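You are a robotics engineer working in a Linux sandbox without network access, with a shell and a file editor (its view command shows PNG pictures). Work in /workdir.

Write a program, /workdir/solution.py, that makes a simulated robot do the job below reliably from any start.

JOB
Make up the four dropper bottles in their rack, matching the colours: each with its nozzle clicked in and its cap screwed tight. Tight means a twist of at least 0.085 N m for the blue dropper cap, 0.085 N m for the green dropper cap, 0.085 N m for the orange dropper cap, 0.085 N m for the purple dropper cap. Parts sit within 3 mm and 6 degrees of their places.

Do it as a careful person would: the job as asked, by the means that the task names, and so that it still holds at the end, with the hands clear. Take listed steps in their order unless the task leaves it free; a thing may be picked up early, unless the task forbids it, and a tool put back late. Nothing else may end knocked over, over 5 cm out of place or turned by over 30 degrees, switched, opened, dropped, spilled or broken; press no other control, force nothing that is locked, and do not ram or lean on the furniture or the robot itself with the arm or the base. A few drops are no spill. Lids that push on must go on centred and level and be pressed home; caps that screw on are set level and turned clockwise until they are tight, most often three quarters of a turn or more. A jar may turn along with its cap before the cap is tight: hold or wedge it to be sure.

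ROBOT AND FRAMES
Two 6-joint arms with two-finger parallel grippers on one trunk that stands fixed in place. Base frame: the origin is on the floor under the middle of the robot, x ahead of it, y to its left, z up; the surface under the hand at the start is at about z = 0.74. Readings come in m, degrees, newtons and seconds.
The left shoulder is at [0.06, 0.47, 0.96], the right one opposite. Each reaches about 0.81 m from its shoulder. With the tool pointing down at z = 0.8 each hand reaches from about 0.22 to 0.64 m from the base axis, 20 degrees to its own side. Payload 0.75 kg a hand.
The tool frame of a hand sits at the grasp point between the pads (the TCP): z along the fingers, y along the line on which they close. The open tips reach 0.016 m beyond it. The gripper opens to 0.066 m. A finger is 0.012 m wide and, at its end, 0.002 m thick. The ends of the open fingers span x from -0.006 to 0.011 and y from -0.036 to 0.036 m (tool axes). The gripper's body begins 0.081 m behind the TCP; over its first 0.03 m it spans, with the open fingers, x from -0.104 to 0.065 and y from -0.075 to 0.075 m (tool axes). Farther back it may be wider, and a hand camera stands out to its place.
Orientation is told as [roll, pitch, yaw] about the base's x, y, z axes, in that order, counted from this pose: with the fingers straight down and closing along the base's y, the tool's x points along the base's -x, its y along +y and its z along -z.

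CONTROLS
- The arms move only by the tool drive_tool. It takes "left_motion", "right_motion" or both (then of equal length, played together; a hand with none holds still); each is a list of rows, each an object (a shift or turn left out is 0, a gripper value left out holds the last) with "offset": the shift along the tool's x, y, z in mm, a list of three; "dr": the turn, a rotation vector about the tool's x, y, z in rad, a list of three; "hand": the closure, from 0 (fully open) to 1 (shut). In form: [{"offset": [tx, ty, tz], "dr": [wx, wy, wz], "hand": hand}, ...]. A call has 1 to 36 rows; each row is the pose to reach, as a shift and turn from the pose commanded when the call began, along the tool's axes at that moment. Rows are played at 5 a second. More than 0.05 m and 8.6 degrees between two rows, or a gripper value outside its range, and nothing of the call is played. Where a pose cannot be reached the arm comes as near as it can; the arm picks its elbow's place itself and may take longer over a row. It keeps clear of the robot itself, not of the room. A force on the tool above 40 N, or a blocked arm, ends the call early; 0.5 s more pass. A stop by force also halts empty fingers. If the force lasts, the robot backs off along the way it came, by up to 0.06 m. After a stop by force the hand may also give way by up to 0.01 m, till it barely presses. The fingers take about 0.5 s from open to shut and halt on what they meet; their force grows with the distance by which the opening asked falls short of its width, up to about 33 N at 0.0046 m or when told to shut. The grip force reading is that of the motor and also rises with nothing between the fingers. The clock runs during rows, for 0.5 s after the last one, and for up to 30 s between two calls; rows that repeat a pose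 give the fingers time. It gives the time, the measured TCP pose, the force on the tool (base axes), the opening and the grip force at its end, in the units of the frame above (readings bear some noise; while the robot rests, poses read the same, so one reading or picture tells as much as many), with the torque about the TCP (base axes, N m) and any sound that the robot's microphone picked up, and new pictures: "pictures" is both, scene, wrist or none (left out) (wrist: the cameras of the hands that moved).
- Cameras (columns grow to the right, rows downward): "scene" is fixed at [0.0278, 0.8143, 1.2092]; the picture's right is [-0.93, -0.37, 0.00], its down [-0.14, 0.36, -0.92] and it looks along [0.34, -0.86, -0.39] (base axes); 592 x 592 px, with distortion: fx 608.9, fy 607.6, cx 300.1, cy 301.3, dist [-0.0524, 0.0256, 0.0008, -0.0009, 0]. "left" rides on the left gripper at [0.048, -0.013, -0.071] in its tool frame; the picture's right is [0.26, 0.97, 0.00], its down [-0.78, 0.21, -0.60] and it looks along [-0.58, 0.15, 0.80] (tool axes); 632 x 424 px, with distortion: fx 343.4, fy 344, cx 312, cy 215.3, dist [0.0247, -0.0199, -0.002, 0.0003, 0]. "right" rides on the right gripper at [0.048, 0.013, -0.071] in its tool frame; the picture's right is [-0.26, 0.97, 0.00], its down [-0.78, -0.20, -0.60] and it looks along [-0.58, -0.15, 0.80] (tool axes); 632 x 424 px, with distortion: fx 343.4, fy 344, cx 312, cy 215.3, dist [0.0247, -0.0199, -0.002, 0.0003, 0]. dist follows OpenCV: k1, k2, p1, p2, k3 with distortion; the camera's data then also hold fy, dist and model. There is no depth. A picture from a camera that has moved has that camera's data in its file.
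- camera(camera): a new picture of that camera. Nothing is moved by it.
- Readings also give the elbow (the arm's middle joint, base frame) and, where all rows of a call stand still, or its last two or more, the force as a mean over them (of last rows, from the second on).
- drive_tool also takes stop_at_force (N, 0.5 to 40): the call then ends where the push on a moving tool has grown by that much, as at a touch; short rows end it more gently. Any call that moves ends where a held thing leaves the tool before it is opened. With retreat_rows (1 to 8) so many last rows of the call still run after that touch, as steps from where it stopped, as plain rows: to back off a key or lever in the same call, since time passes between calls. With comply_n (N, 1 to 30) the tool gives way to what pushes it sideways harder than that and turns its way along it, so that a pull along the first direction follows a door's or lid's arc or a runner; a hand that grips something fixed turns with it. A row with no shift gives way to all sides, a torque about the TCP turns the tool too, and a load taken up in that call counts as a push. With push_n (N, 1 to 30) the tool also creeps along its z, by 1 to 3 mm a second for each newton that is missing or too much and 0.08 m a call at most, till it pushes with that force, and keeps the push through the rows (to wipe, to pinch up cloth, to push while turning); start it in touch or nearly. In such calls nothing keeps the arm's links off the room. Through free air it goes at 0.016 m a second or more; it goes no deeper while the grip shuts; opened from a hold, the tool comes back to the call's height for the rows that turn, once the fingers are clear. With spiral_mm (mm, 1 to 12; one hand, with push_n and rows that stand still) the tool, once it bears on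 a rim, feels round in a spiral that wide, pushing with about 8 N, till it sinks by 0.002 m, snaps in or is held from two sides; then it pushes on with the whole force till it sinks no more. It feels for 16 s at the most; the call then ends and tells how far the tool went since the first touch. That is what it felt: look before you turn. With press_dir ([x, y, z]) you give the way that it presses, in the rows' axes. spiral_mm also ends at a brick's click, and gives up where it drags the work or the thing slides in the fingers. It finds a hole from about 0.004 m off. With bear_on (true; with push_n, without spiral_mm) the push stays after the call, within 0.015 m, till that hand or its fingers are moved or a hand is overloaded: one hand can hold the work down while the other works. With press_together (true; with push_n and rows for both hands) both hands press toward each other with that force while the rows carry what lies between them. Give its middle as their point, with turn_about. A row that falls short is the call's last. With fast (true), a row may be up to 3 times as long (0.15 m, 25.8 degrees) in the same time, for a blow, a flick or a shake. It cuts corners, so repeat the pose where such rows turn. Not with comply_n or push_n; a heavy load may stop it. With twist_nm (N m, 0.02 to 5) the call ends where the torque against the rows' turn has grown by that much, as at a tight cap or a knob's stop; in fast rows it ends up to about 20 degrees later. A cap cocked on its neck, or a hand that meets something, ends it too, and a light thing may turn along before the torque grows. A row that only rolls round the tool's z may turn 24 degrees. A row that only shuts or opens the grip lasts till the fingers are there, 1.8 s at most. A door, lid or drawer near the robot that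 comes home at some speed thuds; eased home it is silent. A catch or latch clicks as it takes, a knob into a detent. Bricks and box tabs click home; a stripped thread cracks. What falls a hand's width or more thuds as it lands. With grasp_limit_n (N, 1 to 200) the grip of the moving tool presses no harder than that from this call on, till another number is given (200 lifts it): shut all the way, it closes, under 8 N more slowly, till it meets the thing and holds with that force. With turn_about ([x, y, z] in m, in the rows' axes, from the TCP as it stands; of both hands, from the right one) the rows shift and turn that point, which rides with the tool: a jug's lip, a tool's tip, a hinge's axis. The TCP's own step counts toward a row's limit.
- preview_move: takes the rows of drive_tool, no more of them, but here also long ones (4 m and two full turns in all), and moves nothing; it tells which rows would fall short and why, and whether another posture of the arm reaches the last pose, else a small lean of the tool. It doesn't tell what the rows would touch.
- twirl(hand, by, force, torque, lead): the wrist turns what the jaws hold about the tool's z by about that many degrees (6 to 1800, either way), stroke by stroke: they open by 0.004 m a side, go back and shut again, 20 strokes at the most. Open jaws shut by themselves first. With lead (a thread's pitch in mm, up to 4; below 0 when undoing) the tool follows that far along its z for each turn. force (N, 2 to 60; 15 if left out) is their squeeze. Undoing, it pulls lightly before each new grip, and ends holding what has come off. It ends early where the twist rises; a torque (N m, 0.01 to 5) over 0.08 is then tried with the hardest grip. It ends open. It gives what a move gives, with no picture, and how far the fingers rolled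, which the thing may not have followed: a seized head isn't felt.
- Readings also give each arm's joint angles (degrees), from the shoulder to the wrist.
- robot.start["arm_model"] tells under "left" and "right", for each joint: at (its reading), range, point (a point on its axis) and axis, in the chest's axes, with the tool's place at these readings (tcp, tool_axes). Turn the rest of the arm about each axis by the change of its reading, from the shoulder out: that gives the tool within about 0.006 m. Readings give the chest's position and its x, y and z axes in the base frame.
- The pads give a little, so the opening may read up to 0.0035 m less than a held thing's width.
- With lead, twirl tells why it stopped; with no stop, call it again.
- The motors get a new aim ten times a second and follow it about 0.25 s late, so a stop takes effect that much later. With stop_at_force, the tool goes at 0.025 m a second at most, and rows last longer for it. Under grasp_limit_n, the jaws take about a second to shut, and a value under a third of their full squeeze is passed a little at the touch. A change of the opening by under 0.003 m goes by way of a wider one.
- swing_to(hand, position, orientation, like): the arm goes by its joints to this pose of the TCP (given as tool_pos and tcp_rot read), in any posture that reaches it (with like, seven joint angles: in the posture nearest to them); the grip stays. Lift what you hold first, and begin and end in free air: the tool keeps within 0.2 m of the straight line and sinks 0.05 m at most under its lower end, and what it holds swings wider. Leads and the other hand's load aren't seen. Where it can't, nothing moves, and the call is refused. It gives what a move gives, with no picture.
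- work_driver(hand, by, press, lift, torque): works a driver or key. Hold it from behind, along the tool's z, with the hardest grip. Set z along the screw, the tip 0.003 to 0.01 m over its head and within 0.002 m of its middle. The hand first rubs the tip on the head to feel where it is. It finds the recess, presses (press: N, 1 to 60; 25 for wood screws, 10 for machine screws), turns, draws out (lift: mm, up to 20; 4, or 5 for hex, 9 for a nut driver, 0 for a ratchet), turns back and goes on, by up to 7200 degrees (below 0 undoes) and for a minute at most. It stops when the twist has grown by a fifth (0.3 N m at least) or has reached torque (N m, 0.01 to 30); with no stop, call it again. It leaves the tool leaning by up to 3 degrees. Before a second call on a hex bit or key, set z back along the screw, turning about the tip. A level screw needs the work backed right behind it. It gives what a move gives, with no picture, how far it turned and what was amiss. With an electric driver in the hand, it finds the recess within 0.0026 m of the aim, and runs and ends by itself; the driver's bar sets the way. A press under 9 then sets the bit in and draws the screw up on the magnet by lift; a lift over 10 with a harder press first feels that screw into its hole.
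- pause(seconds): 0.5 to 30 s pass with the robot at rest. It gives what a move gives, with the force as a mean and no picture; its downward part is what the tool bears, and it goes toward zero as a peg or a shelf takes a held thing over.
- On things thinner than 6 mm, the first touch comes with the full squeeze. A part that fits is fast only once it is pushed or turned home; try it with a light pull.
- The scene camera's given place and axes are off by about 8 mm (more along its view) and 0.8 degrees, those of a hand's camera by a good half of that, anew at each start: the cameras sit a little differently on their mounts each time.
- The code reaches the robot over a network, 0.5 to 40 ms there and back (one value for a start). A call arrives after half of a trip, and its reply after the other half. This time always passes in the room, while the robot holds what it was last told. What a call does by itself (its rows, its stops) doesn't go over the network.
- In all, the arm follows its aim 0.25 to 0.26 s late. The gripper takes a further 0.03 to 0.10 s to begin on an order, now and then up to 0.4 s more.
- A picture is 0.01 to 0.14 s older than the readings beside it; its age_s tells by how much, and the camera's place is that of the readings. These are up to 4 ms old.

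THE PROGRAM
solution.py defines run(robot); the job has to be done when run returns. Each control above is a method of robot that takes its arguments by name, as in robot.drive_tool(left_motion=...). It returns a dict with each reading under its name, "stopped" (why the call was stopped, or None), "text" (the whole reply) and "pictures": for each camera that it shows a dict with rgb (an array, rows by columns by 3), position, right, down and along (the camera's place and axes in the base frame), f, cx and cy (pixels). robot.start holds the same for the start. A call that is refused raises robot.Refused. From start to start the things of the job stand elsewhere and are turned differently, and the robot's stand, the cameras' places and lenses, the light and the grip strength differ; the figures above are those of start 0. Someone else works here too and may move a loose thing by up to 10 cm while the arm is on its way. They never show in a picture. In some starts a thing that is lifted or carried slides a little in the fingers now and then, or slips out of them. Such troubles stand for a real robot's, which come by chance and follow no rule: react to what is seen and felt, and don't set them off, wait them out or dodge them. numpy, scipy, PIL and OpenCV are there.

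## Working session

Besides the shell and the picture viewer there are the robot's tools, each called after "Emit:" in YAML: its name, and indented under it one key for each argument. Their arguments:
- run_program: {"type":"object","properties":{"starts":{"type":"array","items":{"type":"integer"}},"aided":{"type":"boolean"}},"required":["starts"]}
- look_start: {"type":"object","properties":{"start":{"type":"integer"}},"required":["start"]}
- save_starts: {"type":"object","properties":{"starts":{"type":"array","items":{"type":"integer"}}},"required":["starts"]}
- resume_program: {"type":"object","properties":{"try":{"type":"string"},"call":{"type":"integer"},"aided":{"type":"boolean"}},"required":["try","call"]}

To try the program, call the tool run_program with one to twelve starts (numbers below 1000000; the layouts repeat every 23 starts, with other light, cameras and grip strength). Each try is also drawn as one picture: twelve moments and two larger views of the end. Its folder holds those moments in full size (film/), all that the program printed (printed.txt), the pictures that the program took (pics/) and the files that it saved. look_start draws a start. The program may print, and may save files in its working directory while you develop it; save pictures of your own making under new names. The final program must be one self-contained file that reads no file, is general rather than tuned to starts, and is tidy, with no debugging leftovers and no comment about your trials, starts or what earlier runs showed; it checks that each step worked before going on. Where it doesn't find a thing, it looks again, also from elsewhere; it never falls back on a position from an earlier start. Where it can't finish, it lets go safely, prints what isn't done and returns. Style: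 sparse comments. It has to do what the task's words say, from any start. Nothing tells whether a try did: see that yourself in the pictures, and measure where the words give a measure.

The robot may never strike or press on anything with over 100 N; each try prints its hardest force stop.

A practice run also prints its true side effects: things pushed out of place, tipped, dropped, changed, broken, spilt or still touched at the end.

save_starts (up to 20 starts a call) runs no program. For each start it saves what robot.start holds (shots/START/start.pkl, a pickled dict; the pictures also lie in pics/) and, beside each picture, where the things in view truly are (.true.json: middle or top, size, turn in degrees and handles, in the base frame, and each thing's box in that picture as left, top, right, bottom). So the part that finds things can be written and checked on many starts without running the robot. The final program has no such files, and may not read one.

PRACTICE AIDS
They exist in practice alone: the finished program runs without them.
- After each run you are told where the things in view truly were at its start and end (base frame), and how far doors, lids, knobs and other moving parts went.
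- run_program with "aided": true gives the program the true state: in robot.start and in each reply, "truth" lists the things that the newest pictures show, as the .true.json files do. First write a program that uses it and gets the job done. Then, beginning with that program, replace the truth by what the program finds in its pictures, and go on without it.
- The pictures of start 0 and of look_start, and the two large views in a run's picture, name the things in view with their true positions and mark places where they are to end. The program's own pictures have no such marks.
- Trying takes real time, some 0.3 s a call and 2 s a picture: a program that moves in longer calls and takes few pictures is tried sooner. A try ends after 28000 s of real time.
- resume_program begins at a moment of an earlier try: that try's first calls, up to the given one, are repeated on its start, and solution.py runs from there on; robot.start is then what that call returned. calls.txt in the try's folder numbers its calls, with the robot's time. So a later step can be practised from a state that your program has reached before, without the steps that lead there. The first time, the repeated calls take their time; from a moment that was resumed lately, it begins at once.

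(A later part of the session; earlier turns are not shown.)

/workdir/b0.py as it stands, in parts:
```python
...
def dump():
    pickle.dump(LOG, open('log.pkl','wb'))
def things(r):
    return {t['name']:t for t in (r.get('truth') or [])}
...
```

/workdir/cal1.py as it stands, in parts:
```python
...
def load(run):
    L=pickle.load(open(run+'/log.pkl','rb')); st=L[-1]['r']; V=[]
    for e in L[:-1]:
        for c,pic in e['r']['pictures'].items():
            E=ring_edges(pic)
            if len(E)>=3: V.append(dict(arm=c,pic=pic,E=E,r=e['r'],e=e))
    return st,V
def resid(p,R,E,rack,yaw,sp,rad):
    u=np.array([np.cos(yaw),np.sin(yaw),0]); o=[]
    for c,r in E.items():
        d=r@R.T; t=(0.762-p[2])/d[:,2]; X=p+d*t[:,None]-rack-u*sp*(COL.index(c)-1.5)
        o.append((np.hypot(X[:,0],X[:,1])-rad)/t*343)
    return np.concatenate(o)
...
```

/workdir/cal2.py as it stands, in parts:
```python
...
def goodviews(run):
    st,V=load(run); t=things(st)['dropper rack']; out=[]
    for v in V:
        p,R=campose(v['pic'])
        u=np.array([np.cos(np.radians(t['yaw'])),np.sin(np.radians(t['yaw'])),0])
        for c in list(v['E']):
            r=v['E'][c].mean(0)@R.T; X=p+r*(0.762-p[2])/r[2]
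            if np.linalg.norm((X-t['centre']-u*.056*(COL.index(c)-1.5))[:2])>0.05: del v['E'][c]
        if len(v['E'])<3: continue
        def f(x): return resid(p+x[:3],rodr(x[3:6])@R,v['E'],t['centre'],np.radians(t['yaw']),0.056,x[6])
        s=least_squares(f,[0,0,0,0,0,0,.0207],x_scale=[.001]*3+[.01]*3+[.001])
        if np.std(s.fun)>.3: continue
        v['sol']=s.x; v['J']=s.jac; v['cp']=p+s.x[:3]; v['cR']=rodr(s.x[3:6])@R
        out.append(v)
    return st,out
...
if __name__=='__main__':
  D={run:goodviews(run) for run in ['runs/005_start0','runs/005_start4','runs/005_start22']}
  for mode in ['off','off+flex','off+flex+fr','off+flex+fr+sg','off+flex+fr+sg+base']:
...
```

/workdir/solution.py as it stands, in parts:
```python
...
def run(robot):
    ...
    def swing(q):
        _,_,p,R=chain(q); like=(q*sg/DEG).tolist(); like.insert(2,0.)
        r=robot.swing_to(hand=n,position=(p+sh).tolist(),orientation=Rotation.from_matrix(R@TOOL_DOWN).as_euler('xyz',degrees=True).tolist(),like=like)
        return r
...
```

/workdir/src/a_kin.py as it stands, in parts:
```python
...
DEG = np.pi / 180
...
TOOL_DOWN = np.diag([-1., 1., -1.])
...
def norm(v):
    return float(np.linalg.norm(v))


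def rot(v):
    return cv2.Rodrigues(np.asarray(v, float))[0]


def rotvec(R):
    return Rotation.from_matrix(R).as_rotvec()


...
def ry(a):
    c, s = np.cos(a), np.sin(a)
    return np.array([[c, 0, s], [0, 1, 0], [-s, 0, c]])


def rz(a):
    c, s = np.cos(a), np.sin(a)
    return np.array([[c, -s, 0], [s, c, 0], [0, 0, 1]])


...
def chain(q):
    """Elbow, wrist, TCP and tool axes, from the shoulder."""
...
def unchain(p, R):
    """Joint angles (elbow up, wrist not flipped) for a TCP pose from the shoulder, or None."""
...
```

View /workdir/v/m.png

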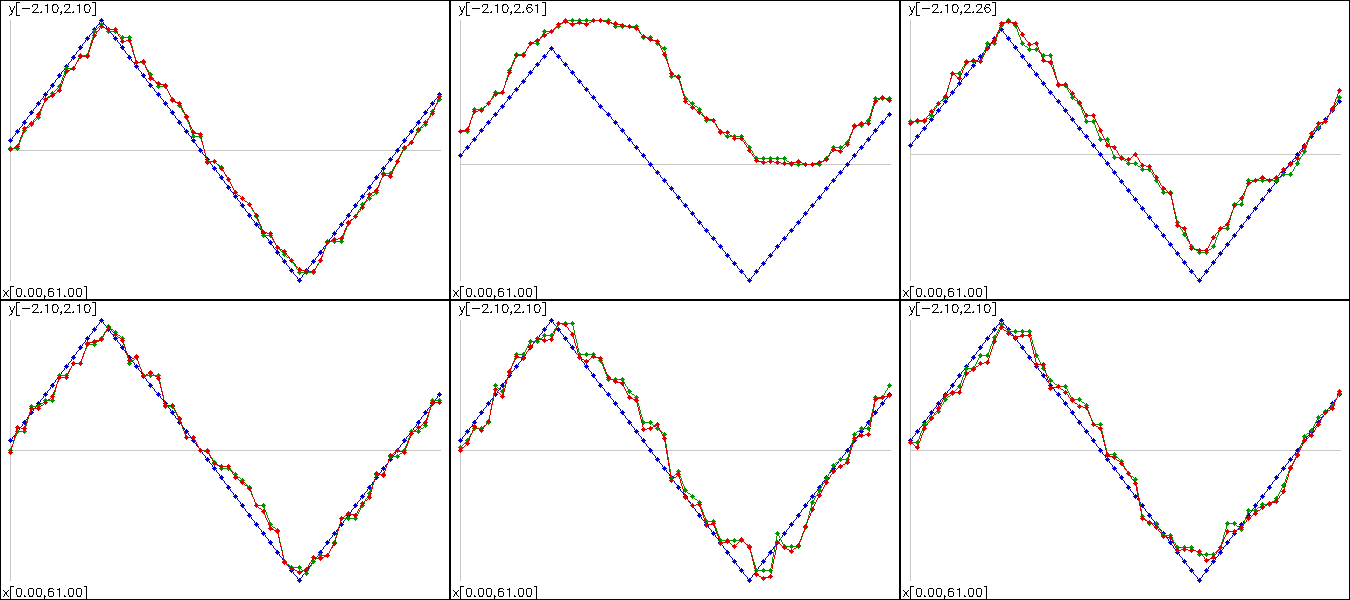

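```bash
cd /workdir && cat > src/b_arm.py <<'E'

class Arm:
    """One arm: calibrated kinematics, and motion that allows for sag and joint friction."""

    STIFFNESS = np.array([43., 265., 227., 10.6, 37., 10.4])

    def __init__(self, job, name):
        self.job, self.robot, self.name = job, job.robot, name
        start = self.robot.start
        model, chest = start['arm_model'][name], np.array(start['chest position'])
        self.side = 1 if name == 'left' else -1
        self.signs = np.array([-self.side, 1, 1, -self.side, 1, -self.side])
        self.shoulder = chest + model['point'][1]
        pic, axes = start['pictures'][name], np.array(model['tool_axes'])
        self.mount_p = axes @ (pic['position'] - chest - model['tcp'])
        self.mount_R = rot(rotvec(axes @ np.c_[pic['right'], pic['down'], pic['along']]))
        self.set_errors(np.zeros(17))
        self.lag = np.array([[-.12, -1.9, -.7, -.15, -.35, -.15], [.12, -.35, .1, .15, .05, .15]]) * DEG
        self.way = np.zeros(6)
        self.read(start)
        self.aim, self.synced = self.q.copy(), False
        self.closure, self.held = 0., None

    def set_errors(self, e):
        """Joint zeros, shift and tilt of the arm's foot, shift and turn of the camera."""
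        self.errors, self.zero = e, e[:6]
        self.foot_p, self.foot_R = self.shoulder + e[6:9], rot([e[9], e[10], 0])
        self.cam_p, self.cam_R = self.mount_p + e[11:14], self.mount_R @ rot(e[14:17])

    def read(self, reply):
        n = self.name
        R = Rotation.from_euler('xyz', reply[n + '_tcp_rot'], degrees=True).as_matrix() @ TOOL_DOWN
        joints = np.array(reply[n + '_joint angles'])[[0, 1, 3, 4, 5, 6]] * self.signs * DEG
        q = unchain(reply[n + '_tool_pos'] - self.shoulder, R)
        self.q = q if q is not None and abs(q - joints).max() < DEG else joints
        self.width = reply[n + '_grip_width']
        self.force = np.array(reply[n + '_contact_force'])
        self.torque = np.array(reply[n + '_wrist_torque'])

    def links(self, q):
        elbow, wrist, p, R = chain(q + self.zero)
        F = self.foot_R
        return self.foot_p + F @ elbow, self.foot_p + F @ wrist, self.foot_p + F @ p, F @ R

    def pose(self, q=None):
        return self.links(self.q if q is None else q)[2:]

    def camera(self, q):
        p, R = self.pose(q)
        return p + R @ self.cam_p, R @ self.cam_R

    def solve(self, p, R):
        """Joint readings for a true pose, well clear of limits and singular postures, or None."""
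        q = unchain(self.foot_R.T @ (p - self.foot_p), self.foot_R.T @ R)
        if q is None:
            return None
        q = q - self.zero
        low, high = np.array([-120, -60, 27, -110, 14, -168]), np.array([120, 66, 160, 110, 121, 168])
        return q if np.all(q > low * DEG) and np.all(q < high * DEG) else None

    def jacobian(self, q):
        p, R = self.pose(q)
        moved = [self.pose(q + 1e-5 * d) for d in np.eye(6)]
        return np.array([np.r_[a - p, rotvec(B @ R.T)] for a, B in moved]).T / 1e-5

    def line(self, p, R, q=None, step=0.012):
        """Joint path along a straight line to a pose, or None."""
        p0, R0 = self.pose(q)
        turn = rotvec(R0.T @ R)
        n = int(max(1, np.ceil(norm(p - p0) / step), np.ceil(norm(turn) / (5 * DEG))))
        path = [self.solve(p0 + (p - p0) * k / n, R0 @ rot(turn * k / n)) for k in range(1, n + 1)]
        return None if any(q is None for q in path) else path

    def send(self, aims, closure=None, **options):
        """Play motor aims as rows. Returns the last reply."""
        rows, last = [], self.aim
        for aim in aims:
            (_, _, a, A), (_, _, b, B) = chain(last), chain(aim)
            roll_only = norm((aim - last)[:5]) < 1e-6
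            limit = (20 if roll_only else 7.5) * DEG
            n = int(max(1, np.ceil(norm(b - a) / 0.04), np.ceil(norm(rotvec(A.T @ B)) / limit)))
            if n > 1:
                n = max(n, int(np.ceil(abs(aim - last).max() / limit)))
            rows += [last + (aim - last) * k / n for k in range(1, n + 1)]
            last = aim
        if closure is not None:
            self.closure = float(np.clip(closure, 0, 1))
        for first in range(0, len(rows), 36):
            _, _, p0, R0 = chain(self.aim)
            motion = []
            for q in rows[first:first + 36]:
                _, _, p, R = chain(q)
                motion.append({'offset': (R0.T @ (p - p0) * 1000).tolist(), 'dr': rotvec(R0.T @ R).tolist(),
                               'hand': self.closure})
            reply = self.job.call('drive_tool', **{self.name + '_motion': motion}, **options)
            self.aim = q
            if reply['stopped'] or 'out of reach' in reply['text']:
                self.lose_aim()
                break
        return reply

    def lose_aim(self):
        self.aim, self.synced = self.q + self.lag.mean(0), False

    def sync(self):
        """Set the commanded pose afresh; rows count from it."""
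        aim = self.q + self.lag.mean(0)
        _, _, p, R = chain(aim)
        self.job.call('swing_to', hand=self.name, position=(p + self.shoulder).tolist(),
                      orientation=Rotation.from_matrix(R @ TOOL_DOWN).as_euler('xyz', degrees=True).tolist(),
                      like=np.insert(aim * self.signs / DEG, 2, 0.).tolist())
        self.aim, self.synced, self.way = aim, True, np.zeros(6)

    def follow(self, path, closure=None, **options):
        """Lead each joint by the lag that it has in its direction of travel."""
        aims, last, lead = [], self.q, self.aim - self.q
        travel = np.zeros(6)
        for q in path:
            moving = abs(q - last) > 0.04 * DEG
            way = np.where(moving, np.sign(q - last), self.way)
            turned = way != self.way
            lead = np.where(turned, np.where(way > 0, self.lag[1], self.lag[0]), lead)
            travel = np.where(turned, 0, travel) + abs(q - last)
            aims.append(q + lead)
            last, self.way = q, way
        reply = self.send(aims, closure, **options)
        if self.synced and abs(self.q - last).max() < 1.2 * DEG:
            for j in np.flatnonzero(travel > 0.5 * DEG):
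                k = int(self.way[j] > 0)
                self.lag[k, j] += 0.5 * (self.aim[j] - self.q[j] - self.lag[k, j])
        return reply

    def settle(self, p, R, point=np.zeros(3), across=0.0006, up=0.0015, tries=7):
        """Bring a point of the tool to where it would be at this pose."""
        goal, target = self.solve(p, R), p + R @ point
        for k in range(tries + 1):
            a, A = self.pose()
            miss = target - a - A @ point
            tilt = rotvec(R @ A.T)
            if goal is None or k == tries or norm(miss[:2]) < across and abs(miss[2]) < up and norm(tilt) < 0.9 * DEG:
                return miss
            if abs(miss[2]) > up or norm(miss[:2]) > 0.003 or norm(tilt) > 0.9 * DEG:
                step = goal - self.q
                step[abs(step) < np.array([.05, .08, .12, .15, .15, .3]) * DEG] = 0
                self.follow([self.q + step])
            else:
                J = self.jacobian(self.q)
                J = (J[:3] + np.cross(J[3:].T, A @ point).T)[:2]
                ease = np.diag([.1, 0, 0, 1, 1, 0])
                step = ease @ J.T @ np.linalg.solve(J @ ease @ J.T + 1e-4 * np.eye(2), miss[:2])
                back = (np.sign(step) != self.way) & (abs(step) > 0.05 * DEG)
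                self.way = np.where(back, np.sign(step), self.way)
                self.send([self.aim + step + back * np.sign(step) * 0.3 * (self.lag[1] - self.lag[0])])

    def grip(self, width, force=200):
        """Open to a width, or shut (width 0) with a limited force."""
        return self.send([self.aim] * 2, 1 - width / 0.066, grasp_limit_n=force)

E
cat > dev/xjob.py <<'E'
import pickle, sys
np.set_printoptions(precision=2,suppress=True,linewidth=170)
OUT=open('out.txt','w')
def P(*a): print(*a,file=OUT,flush=True)
class XJob:
    def __init__(s,robot,cal):
        s.robot=robot; s.arms=[Arm(s,'left'),Arm(s,'right')]; s.r=robot.start; s.T={}; s.n=0; s.LOG=[]; s.truth(robot.start)
        for a,e in zip(s.arms,cal): a.set_errors(np.array(e))
    def truth(s,r):
        for t in r.get('truth') or []: s.T[t['name'].replace(' dropper','')]=t
    def call(s,what,**kw):
        r=getattr(s.robot,what)(**kw); s.n+=1
        if 'left_tool_pos' in r:
            for a in s.arms: a.read(r)
        s.r=r; s.truth(r); s.LOG.append((what,kw,r))
        return r
    def say(s,tag,a,*names):
        p,R=a.pose(); r=s.r
        ex={k:v for k,v in r.items() if not k.startswith(('left_','right_','chest','truth','pictures','text','clock','arm_m')) and 'joints allow' not in k and v}
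        P(f"[{s.n}] {tag} t={r.get('clock')} p={(p*1000).round(1)} z={(R[:,2]/DEG)[:2].round(1)} q6={a.q[5]/DEG:.0f} F={a.force} T={a.torque} w={a.width} ff={r.get(a.name+'_finger_force')}",ex or '',*[(s.T[n]['centre'],s.T[n]['yaw'],s.T[n]['tilt']) for n in names])
def tool(az,tilt=0,spin=0): return rz(az)@ry(-tilt*DEG)@rz(spin*DEG)@TOOL_DOWN
def azim(a,p): return np.arctan2(*(np.array(p)-a.shoulder)[1::-1])
def goto(a,p,R,step=0.03,**kw):
    path=a.line(np.array(p,float),R,step=step); assert path is not None,(p,R)
    return a.follow(path,**kw)
E
cat > cal3.py <<'E'
from cal2 import goodviews,resid,things
import types
exec(open('src/a_kin.py').read()+open('src/b_arm.py').read())
out={}
for run in ['runs/005_start0','runs/005_start4','runs/005_start22']:
    st,V=goodviews(run); t=things(st)['dropper rack']
    job=types.SimpleNamespace(robot=types.SimpleNamespace(start=st)); A={n:Arm(job,n) for n in('left','right')}
    for v in V:
        a=A[v['arm']]; pic=v['pic']; R=rot(rotvec(np.c_[pic['right'],pic['down'],pic['along']]))@a.mount_R.T
        v['q']=unchain(pic['position']-R@a.mount_p-a.shoulder,R)
    sig=np.r_[np.array([1,1,1,2.5,1.5,2.5])*DEG,[.004]*3,[.3*DEG]*2,[.005]*3,[.4*DEG]*3]
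    def f(x,pr=True):
        A['left'].set_errors(x[:17]*sig); A['right'].set_errors(x[17:34]*sig)
        o=[resid(*A[v['arm']].camera(v['q']),{c:r[::5] for c,r in v['E'].items()},t['centre'],np.radians(t['yaw']),.058,x[34]*.001) for v in V]
        return np.concatenate(o+[x[:34]]) if pr else [np.std(k).round(2) for k in o]
    s=least_squares(f,np.r_[np.zeros(34),21.4]); print(run,s.x[34],*f(s.x,False))
    out[int(run.split('start')[1])]=[(s.x[:17]*sig).round(5).tolist(),(s.x[17:34]*sig).round(5).tolist()]
open('dev/cal.py','w').write('CAL='+repr(out)+'\n')
E
python3 cal3.py
cat > dev/e4.py <<'E'
def pick(J,a,name,dz,R,w,force):
    for k in range(2):
        c=np.array(J.T[name]['centre']); g=c+[0,0,dz]
        goto(a,g+[0,0,0.07],R,closure=1-w/.066,pictures='wrist')
    goto(a,g+[0,0,0.025],R,step=.012); m=a.settle(g+[0,0,.025],R); J.say(f'hover {m*1000}',a,name)
    goto(a,g,R,step=.008); J.say('down',a); m=a.settle(g,R); J.say(f'at {m*1000}',a,name)
    a.grip(0,force); J.say('grip',a,name)
    goto(a,g+[0,0,.09],R,pictures='wrist'); J.say('lift',a,name)
    p,A=a.pose(); P('in hand',A.T@(J.T[name]['centre']-p)*1000)
    return R.T@(c-g)
def run(robot):
    J=XJob(robot,CAL[4]); L,Rr=J.arms; L.sync(); Rr.sync()
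    goto(Rr,[.28,-.35,1.0],tool(0))
    well=np.array([.463,.049+.029,.762]); az=azim(L,well)
    R=tool(azim(L,J.T['green bottle']['centre']))
    off=pick(J,L,'green bottle',0.016,R,.05,20)
    R=tool(az); p=well+[0,0,.034]-R@off
    goto(L,p+[0,0,.03],R); goto(L,p+[0,0,.005],R,step=.008); m=L.settle(p+[0,0,.005],R); L.send([L.aim],pictures='wrist'); J.say(f'over {m*1000}',L,'green bottle')
    for k in range(1,8):
        goto(L,p+[0,0,.005-k*.004],R); J.say('ins',L,'green bottle','dropper rack')
    for k in range(3):
        L.send([L.aim+[0,0,0,0,0,20*DEG]]); J.say('twist',L,'green bottle','dropper rack')
    L.grip(.05); J.say('open',L,'green bottle')
    p,R=L.pose(); goto(L,p+[0,0,.08],R,pictures='wrist'); J.say('up',L,'green bottle')
    R=tool(azim(L,J.T['green nozzle']['centre']),12)
    off=pick(J,L,'green nozzle',0.012,R,.035,20)
    pickle.dump(J.LOG,open('log.pkl','wb'))
E
cat src/a_kin.py src/b_arm.py dev/cal.py dev/xjob.py dev/e4.py > solution.py
```

```text
runs/005_start0 21.339903159150214 0.18 0.26 0.21 0.13 0.16 0.28 0.21 0.22 0.19 0.2 0.2 0.11 0.14 0.15 0.17 0.18 0.19 0.28 0.14
runs/005_start4 21.38991008697468 0.12 0.07 0.18 0.19 0.17 0.15 0.1 0.15 0.21 0.23 0.14 0.1 0.19 0.17 0.22 0.16 0.2 0.25 0.28 0.19 0.22 0.2 0.13 0.12
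runs/005_start22 21.389856199677613 0.41 0.45 0.21 0.45 0.34 0.45 0.49 1.29 0.47 0.57 0.2 0.2 0.19 0.12 0.17
```

Emit:
run_program:
  starts: [4]
  aided: true

```text
start 4: the program ran to its end; ended at 59 s after 61 calls; force stops 0; side effects: drop nozzle green is still touched; picture: runs/007_start4/film.png
truly, at the start (base frame, m): dropper rack middle [0.463, 0.049, 0.751], turned -90.0 degrees; blue dropper bottle middle [0.388, 0.194, 0.774], turned -1.0 degrees; green dropper bottle middle [0.545, 0.198, 0.774], turned 35.0 degrees; orange dropper bottle middle [0.446, 0.514, 0.774], turned 62.0 degrees; purple dropper bottle middle [0.307, 0.2, 0.774], turned -166.0 degrees; blue dropper nozzle middle [0.577, 0.024, 0.752], turned -136.0 degrees; blue dropper cap middle [0.462, -0.259, 0.762], turned 116.0 degrees; green dropper nozzle middle [0.34, -0.073, 0.752], turned 56.0 degrees; green dropper cap middle [0.365, 0.081, 0.758], turned 152.0 degrees; orange dropper nozzle middle [0.597, 0.103, 0.752], turned 156.0 degrees; orange dropper cap middle [0.448, -0.116, 0.758], turned -164.0 degrees; purple dropper nozzle middle [0.6, -0.073, 0.752], turned -139.0 degrees; purple dropper cap middle [0.568, -0.248, 0.762], turned -69.0 degrees; job tray middle [0.475, 0.347, 0.746], turned -90.0 degrees; job tray middle [0.485, -0.277, 0.748], turned -74.0 degrees
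truly, at the end (base frame, m): dropper rack middle [0.463, 0.049, 0.751], turned -90.0 degrees; blue dropper bottle middle [0.388, 0.194, 0.774], turned -1.0 degrees; green dropper bottle middle [0.465, 0.078, 0.78], turned -28.0 degrees; orange dropper bottle middle [0.446, 0.514, 0.774], turned 62.0 degrees; purple dropper bottle middle [0.307, 0.2, 0.774], turned -166.0 degrees; blue dropper nozzle middle [0.577, 0.024, 0.752], turned -136.0 degrees; blue dropper cap middle [0.462, -0.259, 0.762], turned 116.0 degrees; green dropper nozzle middle [0.34, -0.071, 0.843], turned 57.0 degrees; green dropper cap middle [0.365, 0.081, 0.758], turned 152.0 degrees; orange dropper nozzle middle [0.597, 0.103, 0.752], turned 156.0 degrees; orange dropper cap middle [0.448, -0.116, 0.758], turned -164.0 degrees; purple dropper nozzle middle [0.6, -0.073, 0.752], turned -139.0 degrees; purple dropper cap middle [0.568, -0.248, 0.762], turned -69.0 degrees; job tray middle [0.485, -0.277, 0.748], turned -74.0 degrees; leaflet middle [0.743, 0.065, 0.873], turned -89.0 degrees
```

```bash
cd /workdir && D=$(ls -d runs/*_start* | tail -1); echo $D; cat $D/out.txt; ls $D/pics | grep png
```

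```text
runs/007_start4
[12] hover [ 0.31 -0.09 -0.45] t=13.0 p=[544.7 198.1 815.4] z=[-0.  -0.2] q6=2 F=[-13.9   8.2   1.2] T=[ 0.03 -0.18 -0.05] w=0.0499 ff=0.1  ([0.545, 0.198, 0.774], 35.0, 0)
[13] down t=14.3 p=[546.7 198.2 789.7] z=[ 0.1 -0.3] q6=2 F=[ 2.8 -1.2  4.9] T=[0.11 0.28 0.02] w=0.0499 ff=0.1 
[20] at [ 0.72 -0.78 -1.72] t=19.7 p=[544.3 198.8 791.7] z=[0.2 0.3] q6=2 F=[-0.6 -0.1 -4.4] T=[-0.04  0.09  0.04] w=0.0499 ff=0.0  ([0.545, 0.198, 0.774], 35.0, 0)
[21] grip t=21.4 p=[544.7 198.7 792.3] z=[0.4 0.3] q6=2 F=[ 7.9 -4.8  0.5] T=[0.04 0.33 0.  ] w=0.0289 ff=18.0  ([0.546, 0.198, 0.774], 35.0, 1)
[22] lift t=22.6 p=[545.6 197.6 878. ] z=[-0.2  0.2] q6=2 F=[ 1.3 -0.9 -6.6] T=[-0.02 -0.29  0.02] w=0.0289 ff=18.3  ([0.547, 0.197, 0.86], 35.0, 0)
in hand [-1.56  0.13 18.03]
[32] over [-0.25  0.16  1.14] t=31.3 p=[463.1  77.8 816. ] z=[ 0.2 -0. ] q6=1 F=[ 14.1 -13.9  -3.8] T=[ 0.28  0.16 -0.06] w=0.0289 ff=17.8  ([0.464, 0.078, 0.798], 21.0, 0)
[33] ins t=32.1 p=[463.4  76.3 815.3] z=[ 0.4 -0.5] q6=2 F=[-9.9  8.9  1.7] T=[ 0.04 -0.13 -0.02] w=0.0289 ff=17.9  ([0.465, 0.076, 0.798], 20.0, 0) ([0.463, 0.049, 0.751], -90.0, 0)
[34] ins t=32.8 p=[463.6  77.4 811.1] z=[-0.  -0.2] q6=2 F=[-1.5  1.3  3.5] T=[0.17 0.25 0.03] w=0.0289 ff=18.3  ([0.465, 0.078, 0.793], 20.0, 0) ([0.463, 0.049, 0.751], -90.0, 0)
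[35] ins t=33.6 p=[462.8  78.5 802.5] z=[0.2 0.2] q6=2 F=[-0.8  1.3  3.1] T=[-0.12  0.   -0.02] w=0.0289 ff=18.0  ([0.464, 0.079, 0.785], 20.0, 0) ([0.463, 0.049, 0.751], -90.0, 0)
[36] ins t=34.3 p=[462.9  78.5 800.5] z=[-0.   0.2] q6=1 F=[-1.8  2.4  2.9] T=[ 0.22  0.07 -0.06] w=0.0289 ff=17.9  ([0.464, 0.079, 0.783], 21.0, 1) ([0.463, 0.049, 0.751], -90.0, 0)
[37] ins t=35.0 p=[462.5  78.6 797.8] z=[0. 0.] q6=1 F=[ 7.7 -7.5  6.2] T=[ 0.29  0.19 -0.02] w=0.0289 ff=17.9  ([0.464, 0.079, 0.78], 21.0, 1) ([0.463, 0.049, 0.751], -90.0, 0)
[38] ins t=35.8 p=[462.6  78.5 797.8] z=[-0. -0.] q6=2 F=[-8.1  6.6  8.3] T=[ 0.28  0.17 -0.02] w=0.0288 ff=18.2  ([0.464, 0.079, 0.78], 20.0, 1) ([0.463, 0.049, 0.751], -90.0, 0)
[39] ins t=36.5 p=[465.2  76.4 797.1] z=[ 0.7 -0.6] q6=2 F=[ 0.3 -0.3 17.6] T=[ 0.23  0.4  -0.01] w=0.0288 ff=18.5  ([0.466, 0.077, 0.78], 20.0, 3) ([0.463, 0.049, 0.751], -90.0, 0)
[40] twist t=37.4 p=[464.9  76.3 794.1] z=[ 0.4 -0.4] q6=20 F=[-7.7  6.7 14.5] T=[0.19 0.09 0.13] w=0.0288 ff=18.1  ([0.466, 0.078, 0.78], 6.0, 1) ([0.463, 0.049, 0.751], -90.0, 0)
[41] twist t=38.1 p=[464.6  75.5 793.7] z=[ 0.4 -0.5] q6=40 F=[-1.1  0.  15.2] T=[0.31 0.39 0.11] w=0.0285 ff=18.3  ([0.466, 0.078, 0.78], -12.0, 1) ([0.463, 0.049, 0.751], -90.0, 0)
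[42] twist t=39.1 p=[463.6  74.8 792.9] z=[ 0.4 -0.4] q6=60 F=[-11.6   9.6  14.3] T=[-0.28  0.04  0.16] w=0.0285 ff=17.8  ([0.466, 0.078, 0.78], -28.0, 1) ([0.463, 0.049, 0.751], -90.0, 0)
[43] open t=41.0 p=[463.4  74.6 793.1] z=[ 0.4 -0.5] q6=61 F=[ 4.7 -4.3  0.6] T=[ 0.27  0.12 -0.01] w=0.0496 ff=0.0  ([0.465, 0.078, 0.78], -28.0, 0)
[44] up t=42.4 p=[462.5  78.6 867.8] z=[ 0.2 -0. ] q6=61 F=[ 2.  -1.2 -6.2] T=[-0.13 -0.19 -0.02] w=0.0496 ff=0.0  ([0.465, 0.078, 0.78], -28.0, 0)
[52] hover [ 0.43 -0.09  0.72] t=50.6 p=[339.6 -72.9 788.3] z=[  5.2 -10.5] q6=2 F=[ 2.  -4.3 -6.5] T=[-0.25 -0.16  0.01] w=0.0346 ff=0.0  ([0.34, -0.073, 0.752], 56.0, 0)
[53] down t=52.0 p=[335.  -66.4 756.8] z=[ 5.  -9.2] q6=1 F=[-7.7 15.1  4.8] T=[0.14 0.16 0.04] w=0.0346 ff=0.1 
[59] at [ 0.4  -0.39  1.06] t=56.3 p=[339.6 -72.6 762.9] z=[  4.9 -10.1] q6=2 F=[-5.9 11.3  2.9] T=[-0.23 -0.02  0.06] w=0.0346 ff=0.1  ([0.34, -0.073, 0.752], 56.0, 0)
[60] grip t=57.8 p=[339.6 -72.5 762.8] z=[  4.9 -10.1] q6=2 F=[-6.4 11.8  3.7] T=[-0.25 -0.23 -0.03] w=0.0131 ff=19.4  ([0.341, -0.072, 0.753], 57.0, 1)
[61] lift t=59.4 p=[339.1 -71.4 853.3] z=[  5.1 -10.4] q6=2 F=[ 1.4 -2.7 -6.4] T=[-0.3  -0.07  0.02] w=0.0131 ff=18.9  ([0.34, -0.071, 0.843], 57.0, 1)
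in hand [ 1.97  1.03 10.06]
000_left.png
000_right.png
000_scene.png
004_left.png
006_left.png
025_left.png
037_left.png
051_left.png
052_left.png
054_left.png
071_left.png
```

```bash
cd /workdir && sed -i 's/r=getattr(s.robot,what)(\*\*kw); s.n+=1/s.AQ.append([(a.aim.copy(),a.q.copy(),a.way.copy(),a.synced,a.lag.copy()) for a in s.arms]); r=getattr(s.robot,what)(**kw); s.n+=1/; s/s.n=0; s.LOG=\[\];/s.n=0; s.LOG=[]; s.AQ=[];/' dev/xjob.py && python3 - <<'E'
s=open('/workdir/dev/e4.py').read()
s=s.replace("    pickle.dump(J.LOG,open('log.pkl','wb'))\n","""    neck=np.array(J.T['green bottle']['centre'])+[0,0,.034]
    R2=tool(az,12); p=neck+[0,0,.022]
    goto(L,p+[0,0,.03],R2,pictures='wrist'); a,A=L.pose(); off=A.T@(J.T['green nozzle']['centre']-a); p=neck+[0,0,.012]-R2@off
    goto(L,p+[0,0,.012],R2,step=.008);m=L.settle(p+[0,0,.004],R2); L.send([L.aim],pictures='wrist'); J.say(f'over {m*1000}',L,'green nozzle','green bottle')
    for k in range(1,5):
        goto(L,p+[0,0,.004-k*.002],R2); J.say('ins',L,'green nozzle','green bottle')
    for k in range(8):
        Jc=L.jacobian(L.q); L.send([L.aim+Jc[:3].T@[0,0,-3.]/L.STIFFNESS]); J.say('press',L,'green nozzle','green bottle')
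    L.send([L.aim],pictures='wrist')
    L.send([L.q+L.lag.mean(0)]); J.say('relax',L,'green nozzle','green bottle')
    L.grip(.04); J.say('open',L,'green nozzle','green bottle')
    p,R=L.pose(); goto(L,p+[0,0,.05],R,pictures='wrist'); J.say('up',L,'green nozzle','green bottle')
    R=tool(azim(L,J.T['green cap']['centre']))
    off=pick(J,L,'green cap',0.006,R,.045,20)
    neck=np.array(J.T['green bottle']['centre'])+[0,0,.034]
    R2=tool(az,0,120); p=neck+[0,0,.024]
    goto(L,p+[0,0,.04],tool(az)); goto(L,p+[0,0,.04],R2,pictures='wrist'); a,A=L.pose(); off=A.T@(J.T['green cap']['centre']-a); p=neck+[0,0,.018]-R2@off
    m=L.settle(p+[0,0,.02],R2); J.say(f'over {m*1000}',L,'green cap','green bottle')
    for k in range(1,9):
        goto(L,p+[0,0,.02-k*.004],R2); J.say('ins',L,'green cap','green bottle')
    L.send([L.aim],pictures='wrist')
    for k in range(12):
        L.send([L.aim+[0,0,0,0,0,20*DEG]]*3); J.say('twist',L,'green cap','green bottle')
    L.send([L.aim],pictures='wrist')
""")
s=s.replace("def run(robot):\n    J=XJob(robot,CAL[4]);","""def run(robot):
    J=XJob(robot,CAL[4])
    try: body(J)
    finally: pickle.dump((J.LOG,J.AQ),open('log.pkl','wb'))
def body(J):
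   """)
open('/workdir/dev/e4.py','w').write(s)
E
cat src/a_kin.py src/b_arm.py dev/cal.py dev/xjob.py dev/e4.py > solution.py; python3 -m py_compile solution.py
```

```text
(no output)
```

Emit:
run_program:
  starts: [4]
  aided: true

```text
start 4: the program ran to its end; ended at 122 s after 122 calls; force stops 0; side effects: drop cap green is still touched; picture: runs/008_start4/film.png
truly, at the start (base frame, m): dropper rack middle [0.463, 0.049, 0.751], turned -90.0 degrees; blue dropper bottle middle [0.388, 0.194, 0.774], turned -1.0 degrees; green dropper bottle middle [0.545, 0.198, 0.774], turned 35.0 degrees; orange dropper bottle middle [0.446, 0.514, 0.774], turned 62.0 degrees; purple dropper bottle middle [0.307, 0.2, 0.774], turned -166.0 degrees; blue dropper nozzle middle [0.577, 0.024, 0.752], turned -136.0 degrees; blue dropper cap middle [0.462, -0.259, 0.762], turned 116.0 degrees; green dropper nozzle middle [0.34, -0.073, 0.752], turned 56.0 degrees; green dropper cap middle [0.365, 0.081, 0.758], turned 152.0 degrees; orange dropper nozzle middle [0.597, 0.103, 0.752], turned 156.0 degrees; orange dropper cap middle [0.448, -0.116, 0.758], turned -164.0 degrees; purple dropper nozzle middle [0.6, -0.073, 0.752], turned -139.0 degrees; purple dropper cap middle [0.568, -0.248, 0.762], turned -69.0 degrees; job tray middle [0.475, 0.347, 0.746], turned -90.0 degrees; job tray middle [0.485, -0.277, 0.748], turned -74.0 degrees
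truly, at the end (base frame, m): dropper rack middle [0.463, 0.049, 0.751], turned -90.0 degrees; blue dropper bottle middle [0.388, 0.194, 0.774], turned -1.0 degrees; green dropper bottle middle [0.465, 0.079, 0.78], turned -51.0 degrees; orange dropper bottle middle [0.446, 0.514, 0.774], turned 62.0 degrees; purple dropper bottle middle [0.307, 0.2, 0.774], turned -166.0 degrees; blue dropper nozzle middle [0.577, 0.024, 0.752], turned -136.0 degrees; blue dropper cap middle [0.462, -0.259, 0.762], turned 116.0 degrees; green dropper cap middle [0.467, 0.08, 0.822], turned 41.0 degrees; orange dropper nozzle middle [0.597, 0.103, 0.752], turned 156.0 degrees; orange dropper cap middle [0.448, -0.116, 0.758], turned -164.0 degrees; purple dropper cap middle [0.568, -0.248, 0.762], turned -69.0 degrees; leaflet middle [0.743, 0.065, 0.873], turned -89.0 degrees; job tray middle [0.475, 0.347, 0.746], turned -90.0 degrees; job tray middle [0.485, -0.277, 0.748], turned -74.0 degrees
```

```bash
cd /workdir && D=$(ls -d runs/*_start* | tail -1); echo $D; tail -n +26 $D/out.txt | cut -c1-230; ls $D/pics | grep png | tr '\n' ' '
```

```text
runs/008_start4
[59] over [ 0.36 -0.4   0.94] t=59.7 p=[464.2  77.6 840.5] z=[ 8.5 -8.2] q6=1 F=[-1.   0.7  3.7] T=[0.12 0.18 0.04] w=0.0133 ff=18.6  ([0.465, 0.078, 0.828], 78.0, 1) ([0.466, 0.078, 0.78], -38.0, 0)
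[60] ins t=60.5 p=[466.3  75.3 842.5] z=[ 8.8 -8.7] q6=2 F=[-9.3  7.7  0.8] T=[ 0.18  0.09 -0.03] w=0.0133 ff=18.9  ([0.467, 0.076, 0.83], 77.0, 1) ([0.466, 0.078, 0.78], -38.0, 0)
[61] ins t=61.2 p=[464.4  77.1 839.6] z=[ 8.4 -8.3] q6=2 F=[ 0.7 -1.8  3.5] T=[-0.02  0.13 -0.02] w=0.0133 ff=19.1  ([0.465, 0.078, 0.827], 78.0, 1) ([0.466, 0.078, 0.78], -38.0, 0)
[62] ins t=61.9 p=[464.9  77.4 837.9] z=[ 8.5 -8.2] q6=2 F=[-2.6  1.1  5.8] T=[0.1  0.28 0.04] w=0.0133 ff=17.8  ([0.466, 0.078, 0.826], 78.0, 1) ([0.466, 0.078, 0.78], -38.0, 0)
[63] ins t=62.6 p=[465.5  76.9 837.3] z=[ 8.6 -8.4] q6=2 F=[ 0.  -0.5  6.3] T=[0.16 0.32 0.1 ] w=0.0133 ff=18.4  ([0.466, 0.077, 0.825], 78.0, 1) ([0.466, 0.078, 0.78], -38.0, 1)
[64] press t=63.4 p=[465.5  76.9 835.3] z=[ 8.8 -8.6] q6=2 F=[ 3.  -4.2 10.6] T=[ 0.28  0.24 -0.05] w=0.0133 ff=18.5  ([0.467, 0.077, 0.823], 78.0, 1) ([0.466, 0.078, 0.78], -37.0, 1)
[65] press t=64.1 p=[465.1  77.2 834.8] z=[ 8.7 -8.6] q6=2 F=[ 4.1 -3.  12.5] T=[0.08 0.09 0.  ] w=0.0133 ff=18.7  ([0.466, 0.077, 0.823], 78.0, 1) ([0.466, 0.078, 0.78], -37.0, 1)
[66] press t=64.8 p=[463.6  78.5 832.2] z=[ 8.3 -8.4] q6=2 F=[ 3.3 -3.4 11.9] T=[ 0.07 -0.06 -0.02] w=0.0133 ff=18.9 {'heard': 'snap'} ([0.464, 0.079, 0.82], 77.0, 1) ([0.465, 0.079, 0.78], -37.0, 2)
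[67] press t=65.6 p=[462.5  79.6 830.7] z=[ 8.1 -8.1] q6=2 F=[ 0.2  0.3 14.9] T=[0.05 0.06 0.01] w=0.0133 ff=19.0  ([0.463, 0.08, 0.819], 78.0, 2) ([0.464, 0.079, 0.78], -37.0, 2)
[68] press t=66.3 p=[462.2  79.9 830.5] z=[ 8.  -7.9] q6=2 F=[-5.7  5.3 16.2] T=[-0.31 -0.15  0.03] w=0.0133 ff=18.9  ([0.463, 0.081, 0.819], 78.0, 3) ([0.464, 0.08, 0.78], -37.0, 2)
[69] press t=67.0 p=[461.7  80.2 830.3] z=[ 7.9 -7.8] q6=2 F=[-5.6  5.4 18.7] T=[-0.26 -0.25 -0.02] w=0.0133 ff=18.9  ([0.462, 0.081, 0.819], 78.0, 3) ([0.464, 0.08, 0.78], -37.0, 3)
[70] press t=67.7 p=[461.5  80.3 830.2] z=[ 7.8 -7.8] q6=2 F=[-3.9  2.  22.7] T=[-0.12 -0.35 -0.02] w=0.0133 ff=18.8  ([0.462, 0.081, 0.819], 77.0, 3) ([0.464, 0.08, 0.78], -37.0, 3)
[71] press t=68.5 p=[461.5  80.4 830. ] z=[ 7.8 -7.8] q6=2 F=[ 6.6 -6.9 28.4] T=[0.22 0.27 0.06] w=0.0133 ff=19.0  ([0.462, 0.081, 0.819], 78.0, 3) ([0.464, 0.08, 0.78], -37.0, 3)
[73] relax t=70.1 p=[461.6  80.4 830.7] z=[ 7.9 -7.7] q6=2 F=[-1.4  2.2 -2.2] T=[-0.21 -0.08  0.04] w=0.0133 ff=18.3  ([0.462, 0.081, 0.819], 78.0, 3) ([0.464, 0.08, 0.781], -37.0, 3)
[74] open t=71.2 p=[461.9  80.8 830.8] z=[ 8.  -7.5] q6=2 F=[-2.8  3.1 -1.7] T=[-0.27 -0.17  0.04] w=0.0403 ff=0.0  ([0.465, 0.079, 0.819], 78.0, 1) ([0.465, 0.079, 0.78], -36.0, 0)
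[75] up t=72.2 p=[461.6  80.4 885.7] z=[ 7.8 -7.5] q6=2 F=[ 1.8 -1.4 -5.3] T=[-0.09 -0.26 -0.04] w=0.0403 ff=0.1  ([0.465, 0.079, 0.819], 78.0, 1) ([0.465, 0.079, 0.78], -36.0, 0)
[85] hover [-0.77  0.6   0.97] t=80.7 p=[365.8  80.4 788. ] z=[ 0.5 -0.4] q6=2 F=[ 2.  -3.3  2.4] T=[0.25 0.17 0.04] w=0.0452 ff=0.1  ([0.365, 0.081, 0.758], 152.0, 0)
[86] down t=82.0 p=[366.8  78.3 766.9] z=[ 0.3 -0.5] q6=2 F=[-4.   4.8  3.9] T=[ 0.31  0.12 -0.12] w=0.0452 ff=0.1 
[93] at [-0.96  1.32 -0.52] t=87.2 p=[366.   79.7 764.5] z=[ 0.6 -0.8] q6=2 F=[ 6.1 -7.1 -5.3] T=[ 0.25  0.14 -0.01] w=0.0452 ff=0.0  ([0.365, 0.081, 0.758], 152.0, 0)
[94] grip t=89.0 p=[366.6  78.8 764.9] z=[ 0.7 -1. ] q6=2 F=[ 2.2 -3.   0.5] T=[-0.05 -0.17 -0.03] w=0.021 ff=18.3  ([0.366, 0.081, 0.758], 153.0, 0)
[95] lift t=90.2 p=[365.3  80.5 854.3] z=[ 0.3 -0.4] q6=1 F=[-0.7  1.4 -5.5] T=[-0.27 -0.2  -0.02] w=0.021 ff=18.6  ([0.365, 0.083, 0.848], 153.0, 1)
in hand [2.22 1.3  6.24]
[100] over [-0.04 -0.36  0.46] t=99.3 p=[464.3  82.7 857.8] z=[0.  0.2] q6=-118 F=[ 1.7 -2.3 -6.3] T=[-0.18 -0.27  0.01] w=0.021 ff=18.1  ([0.465, 0.08, 0.851], -80.0, 1) ([0.465, 0.079, 0.78], -36.0, 0)
[101] ins t=100.0 p=[463.5  82.2 852.2] z=[ 0.  -0.2] q6=-118 F=[ 2.3 -1.4  4.3] T=[ 0.27  0.14 -0.03] w=0.021 ff=17.7  ([0.464, 0.079, 0.845], -80.0, 1) ([0.465, 0.079, 0.78], -36.0, 0)
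[102] ins t=100.7 p=[464.4  82.9 849.5] z=[0.1 0.2] q6=-118 F=[-8.7  7.4  1.2] T=[0.13 0.28 0.01] w=0.021 ff=18.0  ([0.465, 0.08, 0.843], -79.0, 1) ([0.465, 0.079, 0.78], -36.0, 0)
[103] ins t=101.5 p=[462.8  84.5 841. ] z=[-0.3  0.4] q6=-118 F=[ 3.2 -4.6  3.5] T=[0.27 0.13 0.02] w=0.021 ff=18.1  ([0.463, 0.082, 0.834], -80.0, 1) ([0.465, 0.079, 0.78], -36.0, 1)
[104] ins t=102.2 p=[465.4  82.2 843.1] z=[-0.1  0. ] q6=-118 F=[-13.9  13.4   0.6] T=[-0.07 -0.27 -0.05] w=0.021 ff=18.2  ([0.466, 0.079, 0.836], -80.0, 1) ([0.465, 0.079, 0.78], -36.0, 0)
[105] ins t=102.9 p=[464.1  83.8 837.1] z=[-0.1  0.3] q6=-118 F=[ 13.3 -12.3  -0.6] T=[ 0.13  0.29 -0.01] w=0.021 ff=18.0  ([0.465, 0.081, 0.83], -79.0, 1) ([0.465, 0.079, 0.78], -36.0, 1)
[106] ins t=103.7 p=[464.5  83.6 832.6] z=[ 0.1 -0. ] q6=-118 F=[ 3.  -1.5  4.8] T=[0.18 0.21 0.01] w=0.021 ff=18.1  ([0.465, 0.081, 0.826], -80.0, 1) ([0.465, 0.079, 0.78], -36.0, 2)
[107] ins t=104.4 p=[465.   82.2 830.8] z=[ 0.1 -0. ] q6=-118 F=[-14.1  13.8   1.3] T=[-0.17 -0.15 -0.01] w=0.021 ff=18.1  ([0.466, 0.079, 0.824], -80.0, 1) ([0.466, 0.078, 0.78], -36.0, 1)
[108] ins t=105.1 p=[464.7  80.8 830.2] z=[ 0.4 -0.5] q6=-118 F=[ 9.5 -8.4 11. ] T=[ 0.02  0.09 -0.06] w=0.021 ff=18.5  ([0.465, 0.078, 0.824], -80.0, 0) ([0.466, 0.078, 0.78], -36.0, 0)
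[110] twist t=107.2 p=[464.2  81.  830.2] z=[ 0.2 -0.4] q6=-98 F=[ 3.6 -2.7 10.4] T=[0.28 0.14 0.01] w=0.021 ff=17.5  ([0.464, 0.079, 0.824], -99.0, 1) ([0.464, 0.078, 0.78], -39.0, 1)
[111] twist t=108.5 p=[464.3  80.8 830. ] z=[ 0.3 -0.4] q6=-79 F=[-9.2  9.8  7.5] T=[-0.38 -0.18  0.04] w=0.021 ff=17.9  ([0.463, 0.079, 0.824], -119.0, 1) ([0.464, 0.079, 0.78], -40.0, 1)
[112] twist t=109.8 p=[464.5  80.2 829.8] z=[ 0.4 -0.6] q6=-59 F=[ 1.5 -1.4  8.8] T=[0.23 0.09 0.01] w=0.021 ff=18.1  ([0.463, 0.08, 0.824], -139.0, 1) ([0.464, 0.079, 0.78], -41.0, 1)
[113] twist t=111.2 p=[464.2  79.9 829.9] z=[ 0.3 -0.5] q6=-39 F=[-8.5  8.3  6.2] T=[-0.34 -0.21  0.07] w=0.021 ff=17.7  ([0.463, 0.08, 0.824], -158.0, 2) ([0.464, 0.079, 0.78], -42.0, 2)
[114] twist t=112.5 p=[463.8  79.5 829.8] z=[ 0.2 -0.6] q6=-18 F=[-1.8  0.6  7.8] T=[-0.24 -0.11  0.02] w=0.021 ff=18.3  ([0.462, 0.081, 0.823], -179.0, 2) ([0.464, 0.079, 0.78], -42.0, 2)
[115] twist t=113.6 p=[463.2  79.3 829.6] z=[ 0.2 -0.5] q6=1 F=[-4.4  2.7  6.7] T=[-0.31 -0.2   0.07] w=0.021 ff=18.4  ([0.463, 0.081, 0.823], 161.0, 3) ([0.464, 0.079, 0.78], -43.0, 3)
[116] twist t=114.7 p=[462.6  79.6 829.3] z=[ 0.1 -0.4] q6=21 F=[-9.6  8.4  6.8] T=[-0.28 -0.25  0.06] w=0.021 ff=18.7  ([0.463, 0.082, 0.823], 142.0, 3) ([0.464, 0.08, 0.78], -44.0, 3)
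[117] twist t=115.9 p=[462.7  79.6 829.1] z=[ 0.1 -0.4] q6=42 F=[ 5.7 -7.3  8.6] T=[0.28 0.05 0.01] w=0.021 ff=18.1  ([0.464, 0.083, 0.823], 121.0, 4) ([0.464, 0.08, 0.78], -46.0, 4)
[118] twist t=117.2 p=[462.8  79.5 829. ] z=[ 0.2 -0.5] q6=61 F=[-0.3 -1.   7.3] T=[ 0.02 -0.16  0.01] w=0.021 ff=18.1  ([0.465, 0.082, 0.823], 102.0, 3) ([0.465, 0.08, 0.78], -47.0, 3)
[119] twist t=118.5 p=[462.6  79.7 828.9] z=[ 0.  -0.4] q6=82 F=[ 3.4 -4.1  8.9] T=[0.21 0.13 0.05] w=0.021 ff=18.2  ([0.466, 0.082, 0.823], 82.0, 3) ([0.465, 0.08, 0.78], -48.0, 3)
[120] twist t=119.8 p=[462.5  79.7 828.7] z=[-0.  -0.4] q6=102 F=[ 3.9 -4.2  9.8] T=[0.21 0.17 0.01] w=0.021 ff=17.9  ([0.467, 0.081, 0.823], 62.0, 3) ([0.465, 0.08, 0.78], -50.0, 3)
[121] twist t=121.0 p=[462.5  79.7 828.4] z=[ 0.1 -0.3] q6=122 F=[ 0.8 -1.   8.3] T=[ 0.   -0.2  -0.01] w=0.021 ff=18.1  ([0.467, 0.08, 0.822], 41.0, 3) ([0.465, 0.079, 0.78], -51.0, 3)
000_left.png 000_right.png 000_scene.png 004_left.png 006_left.png 021_left.png 027_left.png 041_left.png 042_left.png 044_left.png 064_left.png 066_left.png 069_left.png 084_left.png 088_left.png 089_left.png 090_left.png 111_left.png 113_left.png 127_left.png 143_left.png 
```

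```bash
cd /workdir && python3 - <<'E'
import pickle
d=pickle.load(open('shots/4/start.pkl','rb'))
import numpy as np
S={'arm_model':d['arm_model'],'pictures':{n:{k:np.array(d['pictures'][n][k]).tolist() for k in('position','right','down','along')} for n in('left','right')}}
open('dev/s4.py','w').write('S4='+repr(S)+'''
def fix(robot):
    for n in S4['pictures']:
        for k in S4['pictures'][n]: S4['pictures'][n][k]=np.array(S4['pictures'][n][k])
    robot.start.update(S4)
''')
E
cat > dev/e5.py <<'E'
def run(robot):
    P(list(robot.start.keys()))
    try: P(len(open('/workdir/b0.py').read()))
    except Exception as e: P(e)
    fix(robot); J=XJob(robot,CAL[4]); L=J.arms[0]; L.closure=1
    names=('green cap','green bottle')
    L.aim=L.q+L.lag.mean(0)
    for k in range(2):
        L.grip(.036); J.say('open',L,*names)
        L.send([L.aim-[0,0,0,0,0,240*DEG]]); J.say('back',L,*names)
        if k==0:
            p,R=L.pose(); L.sync(); L.settle(np.array([.4635,.081,.829]),R); J.say('set',L,*names)
        L.grip(0,200); J.say('grip',L,*names)
        dq=L.jacobian(L.q)[:3].T@[0,0,-1.]/L.STIFFNESS
        L.send([L.aim+dq*(12 if k==0 else 25)]); J.say('press',L,*names)
        for i in range(12):
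            L.send([L.aim+[0,0,0,0,0,20*DEG]]*3); J.say('twist %.2f'%((L.aim-L.q)[5]/DEG),L,*names)
        L.send([L.aim-dq*(12 if k==0 else 25)])
    L.grip(.05); p,R=L.pose(); goto(L,p+[0,0,.05],R,pictures='wrist'); J.say('up',L,*names)
E
cat src/a_kin.py src/b_arm.py dev/cal.py dev/s4.py dev/xjob.py dev/e5.py > solution.py; python3 -m py_compile solution.py
```

```text
(no output)
```

Emit:
resume_program:
  try: "runs/008_start4"
  call: 122
  aided: true

```text
start 4: the program ran to its end; ended at 174 s after 44 calls; force stops 0; side effects: none; picture: runs/009_start4/film.png
truly, at the start (base frame, m): dropper rack middle [0.463, 0.049, 0.751], turned -90.0 degrees; blue dropper bottle middle [0.388, 0.194, 0.774], turned -1.0 degrees; green dropper bottle middle [0.545, 0.198, 0.774], turned 35.0 degrees; orange dropper bottle middle [0.446, 0.514, 0.774], turned 62.0 degrees; purple dropper bottle middle [0.307, 0.2, 0.774], turned -166.0 degrees; blue dropper nozzle middle [0.577, 0.024, 0.752], turned -136.0 degrees; blue dropper cap middle [0.462, -0.259, 0.762], turned 116.0 degrees; green dropper nozzle middle [0.34, -0.073, 0.752], turned 56.0 degrees; green dropper cap middle [0.365, 0.081, 0.758], turned 152.0 degrees; orange dropper nozzle middle [0.597, 0.103, 0.752], turned 156.0 degrees; orange dropper cap middle [0.448, -0.116, 0.758], turned -164.0 degrees; purple dropper nozzle middle [0.6, -0.073, 0.752], turned -139.0 degrees; purple dropper cap middle [0.568, -0.248, 0.762], turned -69.0 degrees; job tray middle [0.475, 0.347, 0.746], turned -90.0 degrees; job tray middle [0.485, -0.277, 0.748], turned -74.0 degrees
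truly, at the end (base frame, m): dropper rack middle [0.457, 0.053, 0.751], turned -89.0 degrees; blue dropper bottle middle [0.388, 0.194, 0.774], turned -1.0 degrees; green dropper bottle middle [0.459, 0.081, 0.78], turned 58.0 degrees; orange dropper bottle middle [0.446, 0.514, 0.774], turned 62.0 degrees; purple dropper bottle middle [0.307, 0.2, 0.774], turned -166.0 degrees; blue dropper nozzle middle [0.577, 0.024, 0.752], turned -136.0 degrees; blue dropper cap middle [0.462, -0.259, 0.762], turned 116.0 degrees; green dropper cap middle [0.459, 0.081, 0.821], turned -66.0 degrees; orange dropper nozzle middle [0.597, 0.103, 0.752], turned 156.0 degrees; orange dropper cap middle [0.448, -0.116, 0.758], turned -164.0 degrees; purple dropper nozzle middle [0.6, -0.073, 0.752], turned -139.0 degrees; purple dropper cap middle [0.568, -0.248, 0.762], turned -69.0 degrees; leaflet middle [0.743, 0.065, 0.873], turned -89.0 degrees; job tray middle [0.475, 0.347, 0.746], turned -90.0 degrees; job tray middle [0.485, -0.277, 0.748], turned -74.0 degrees
```

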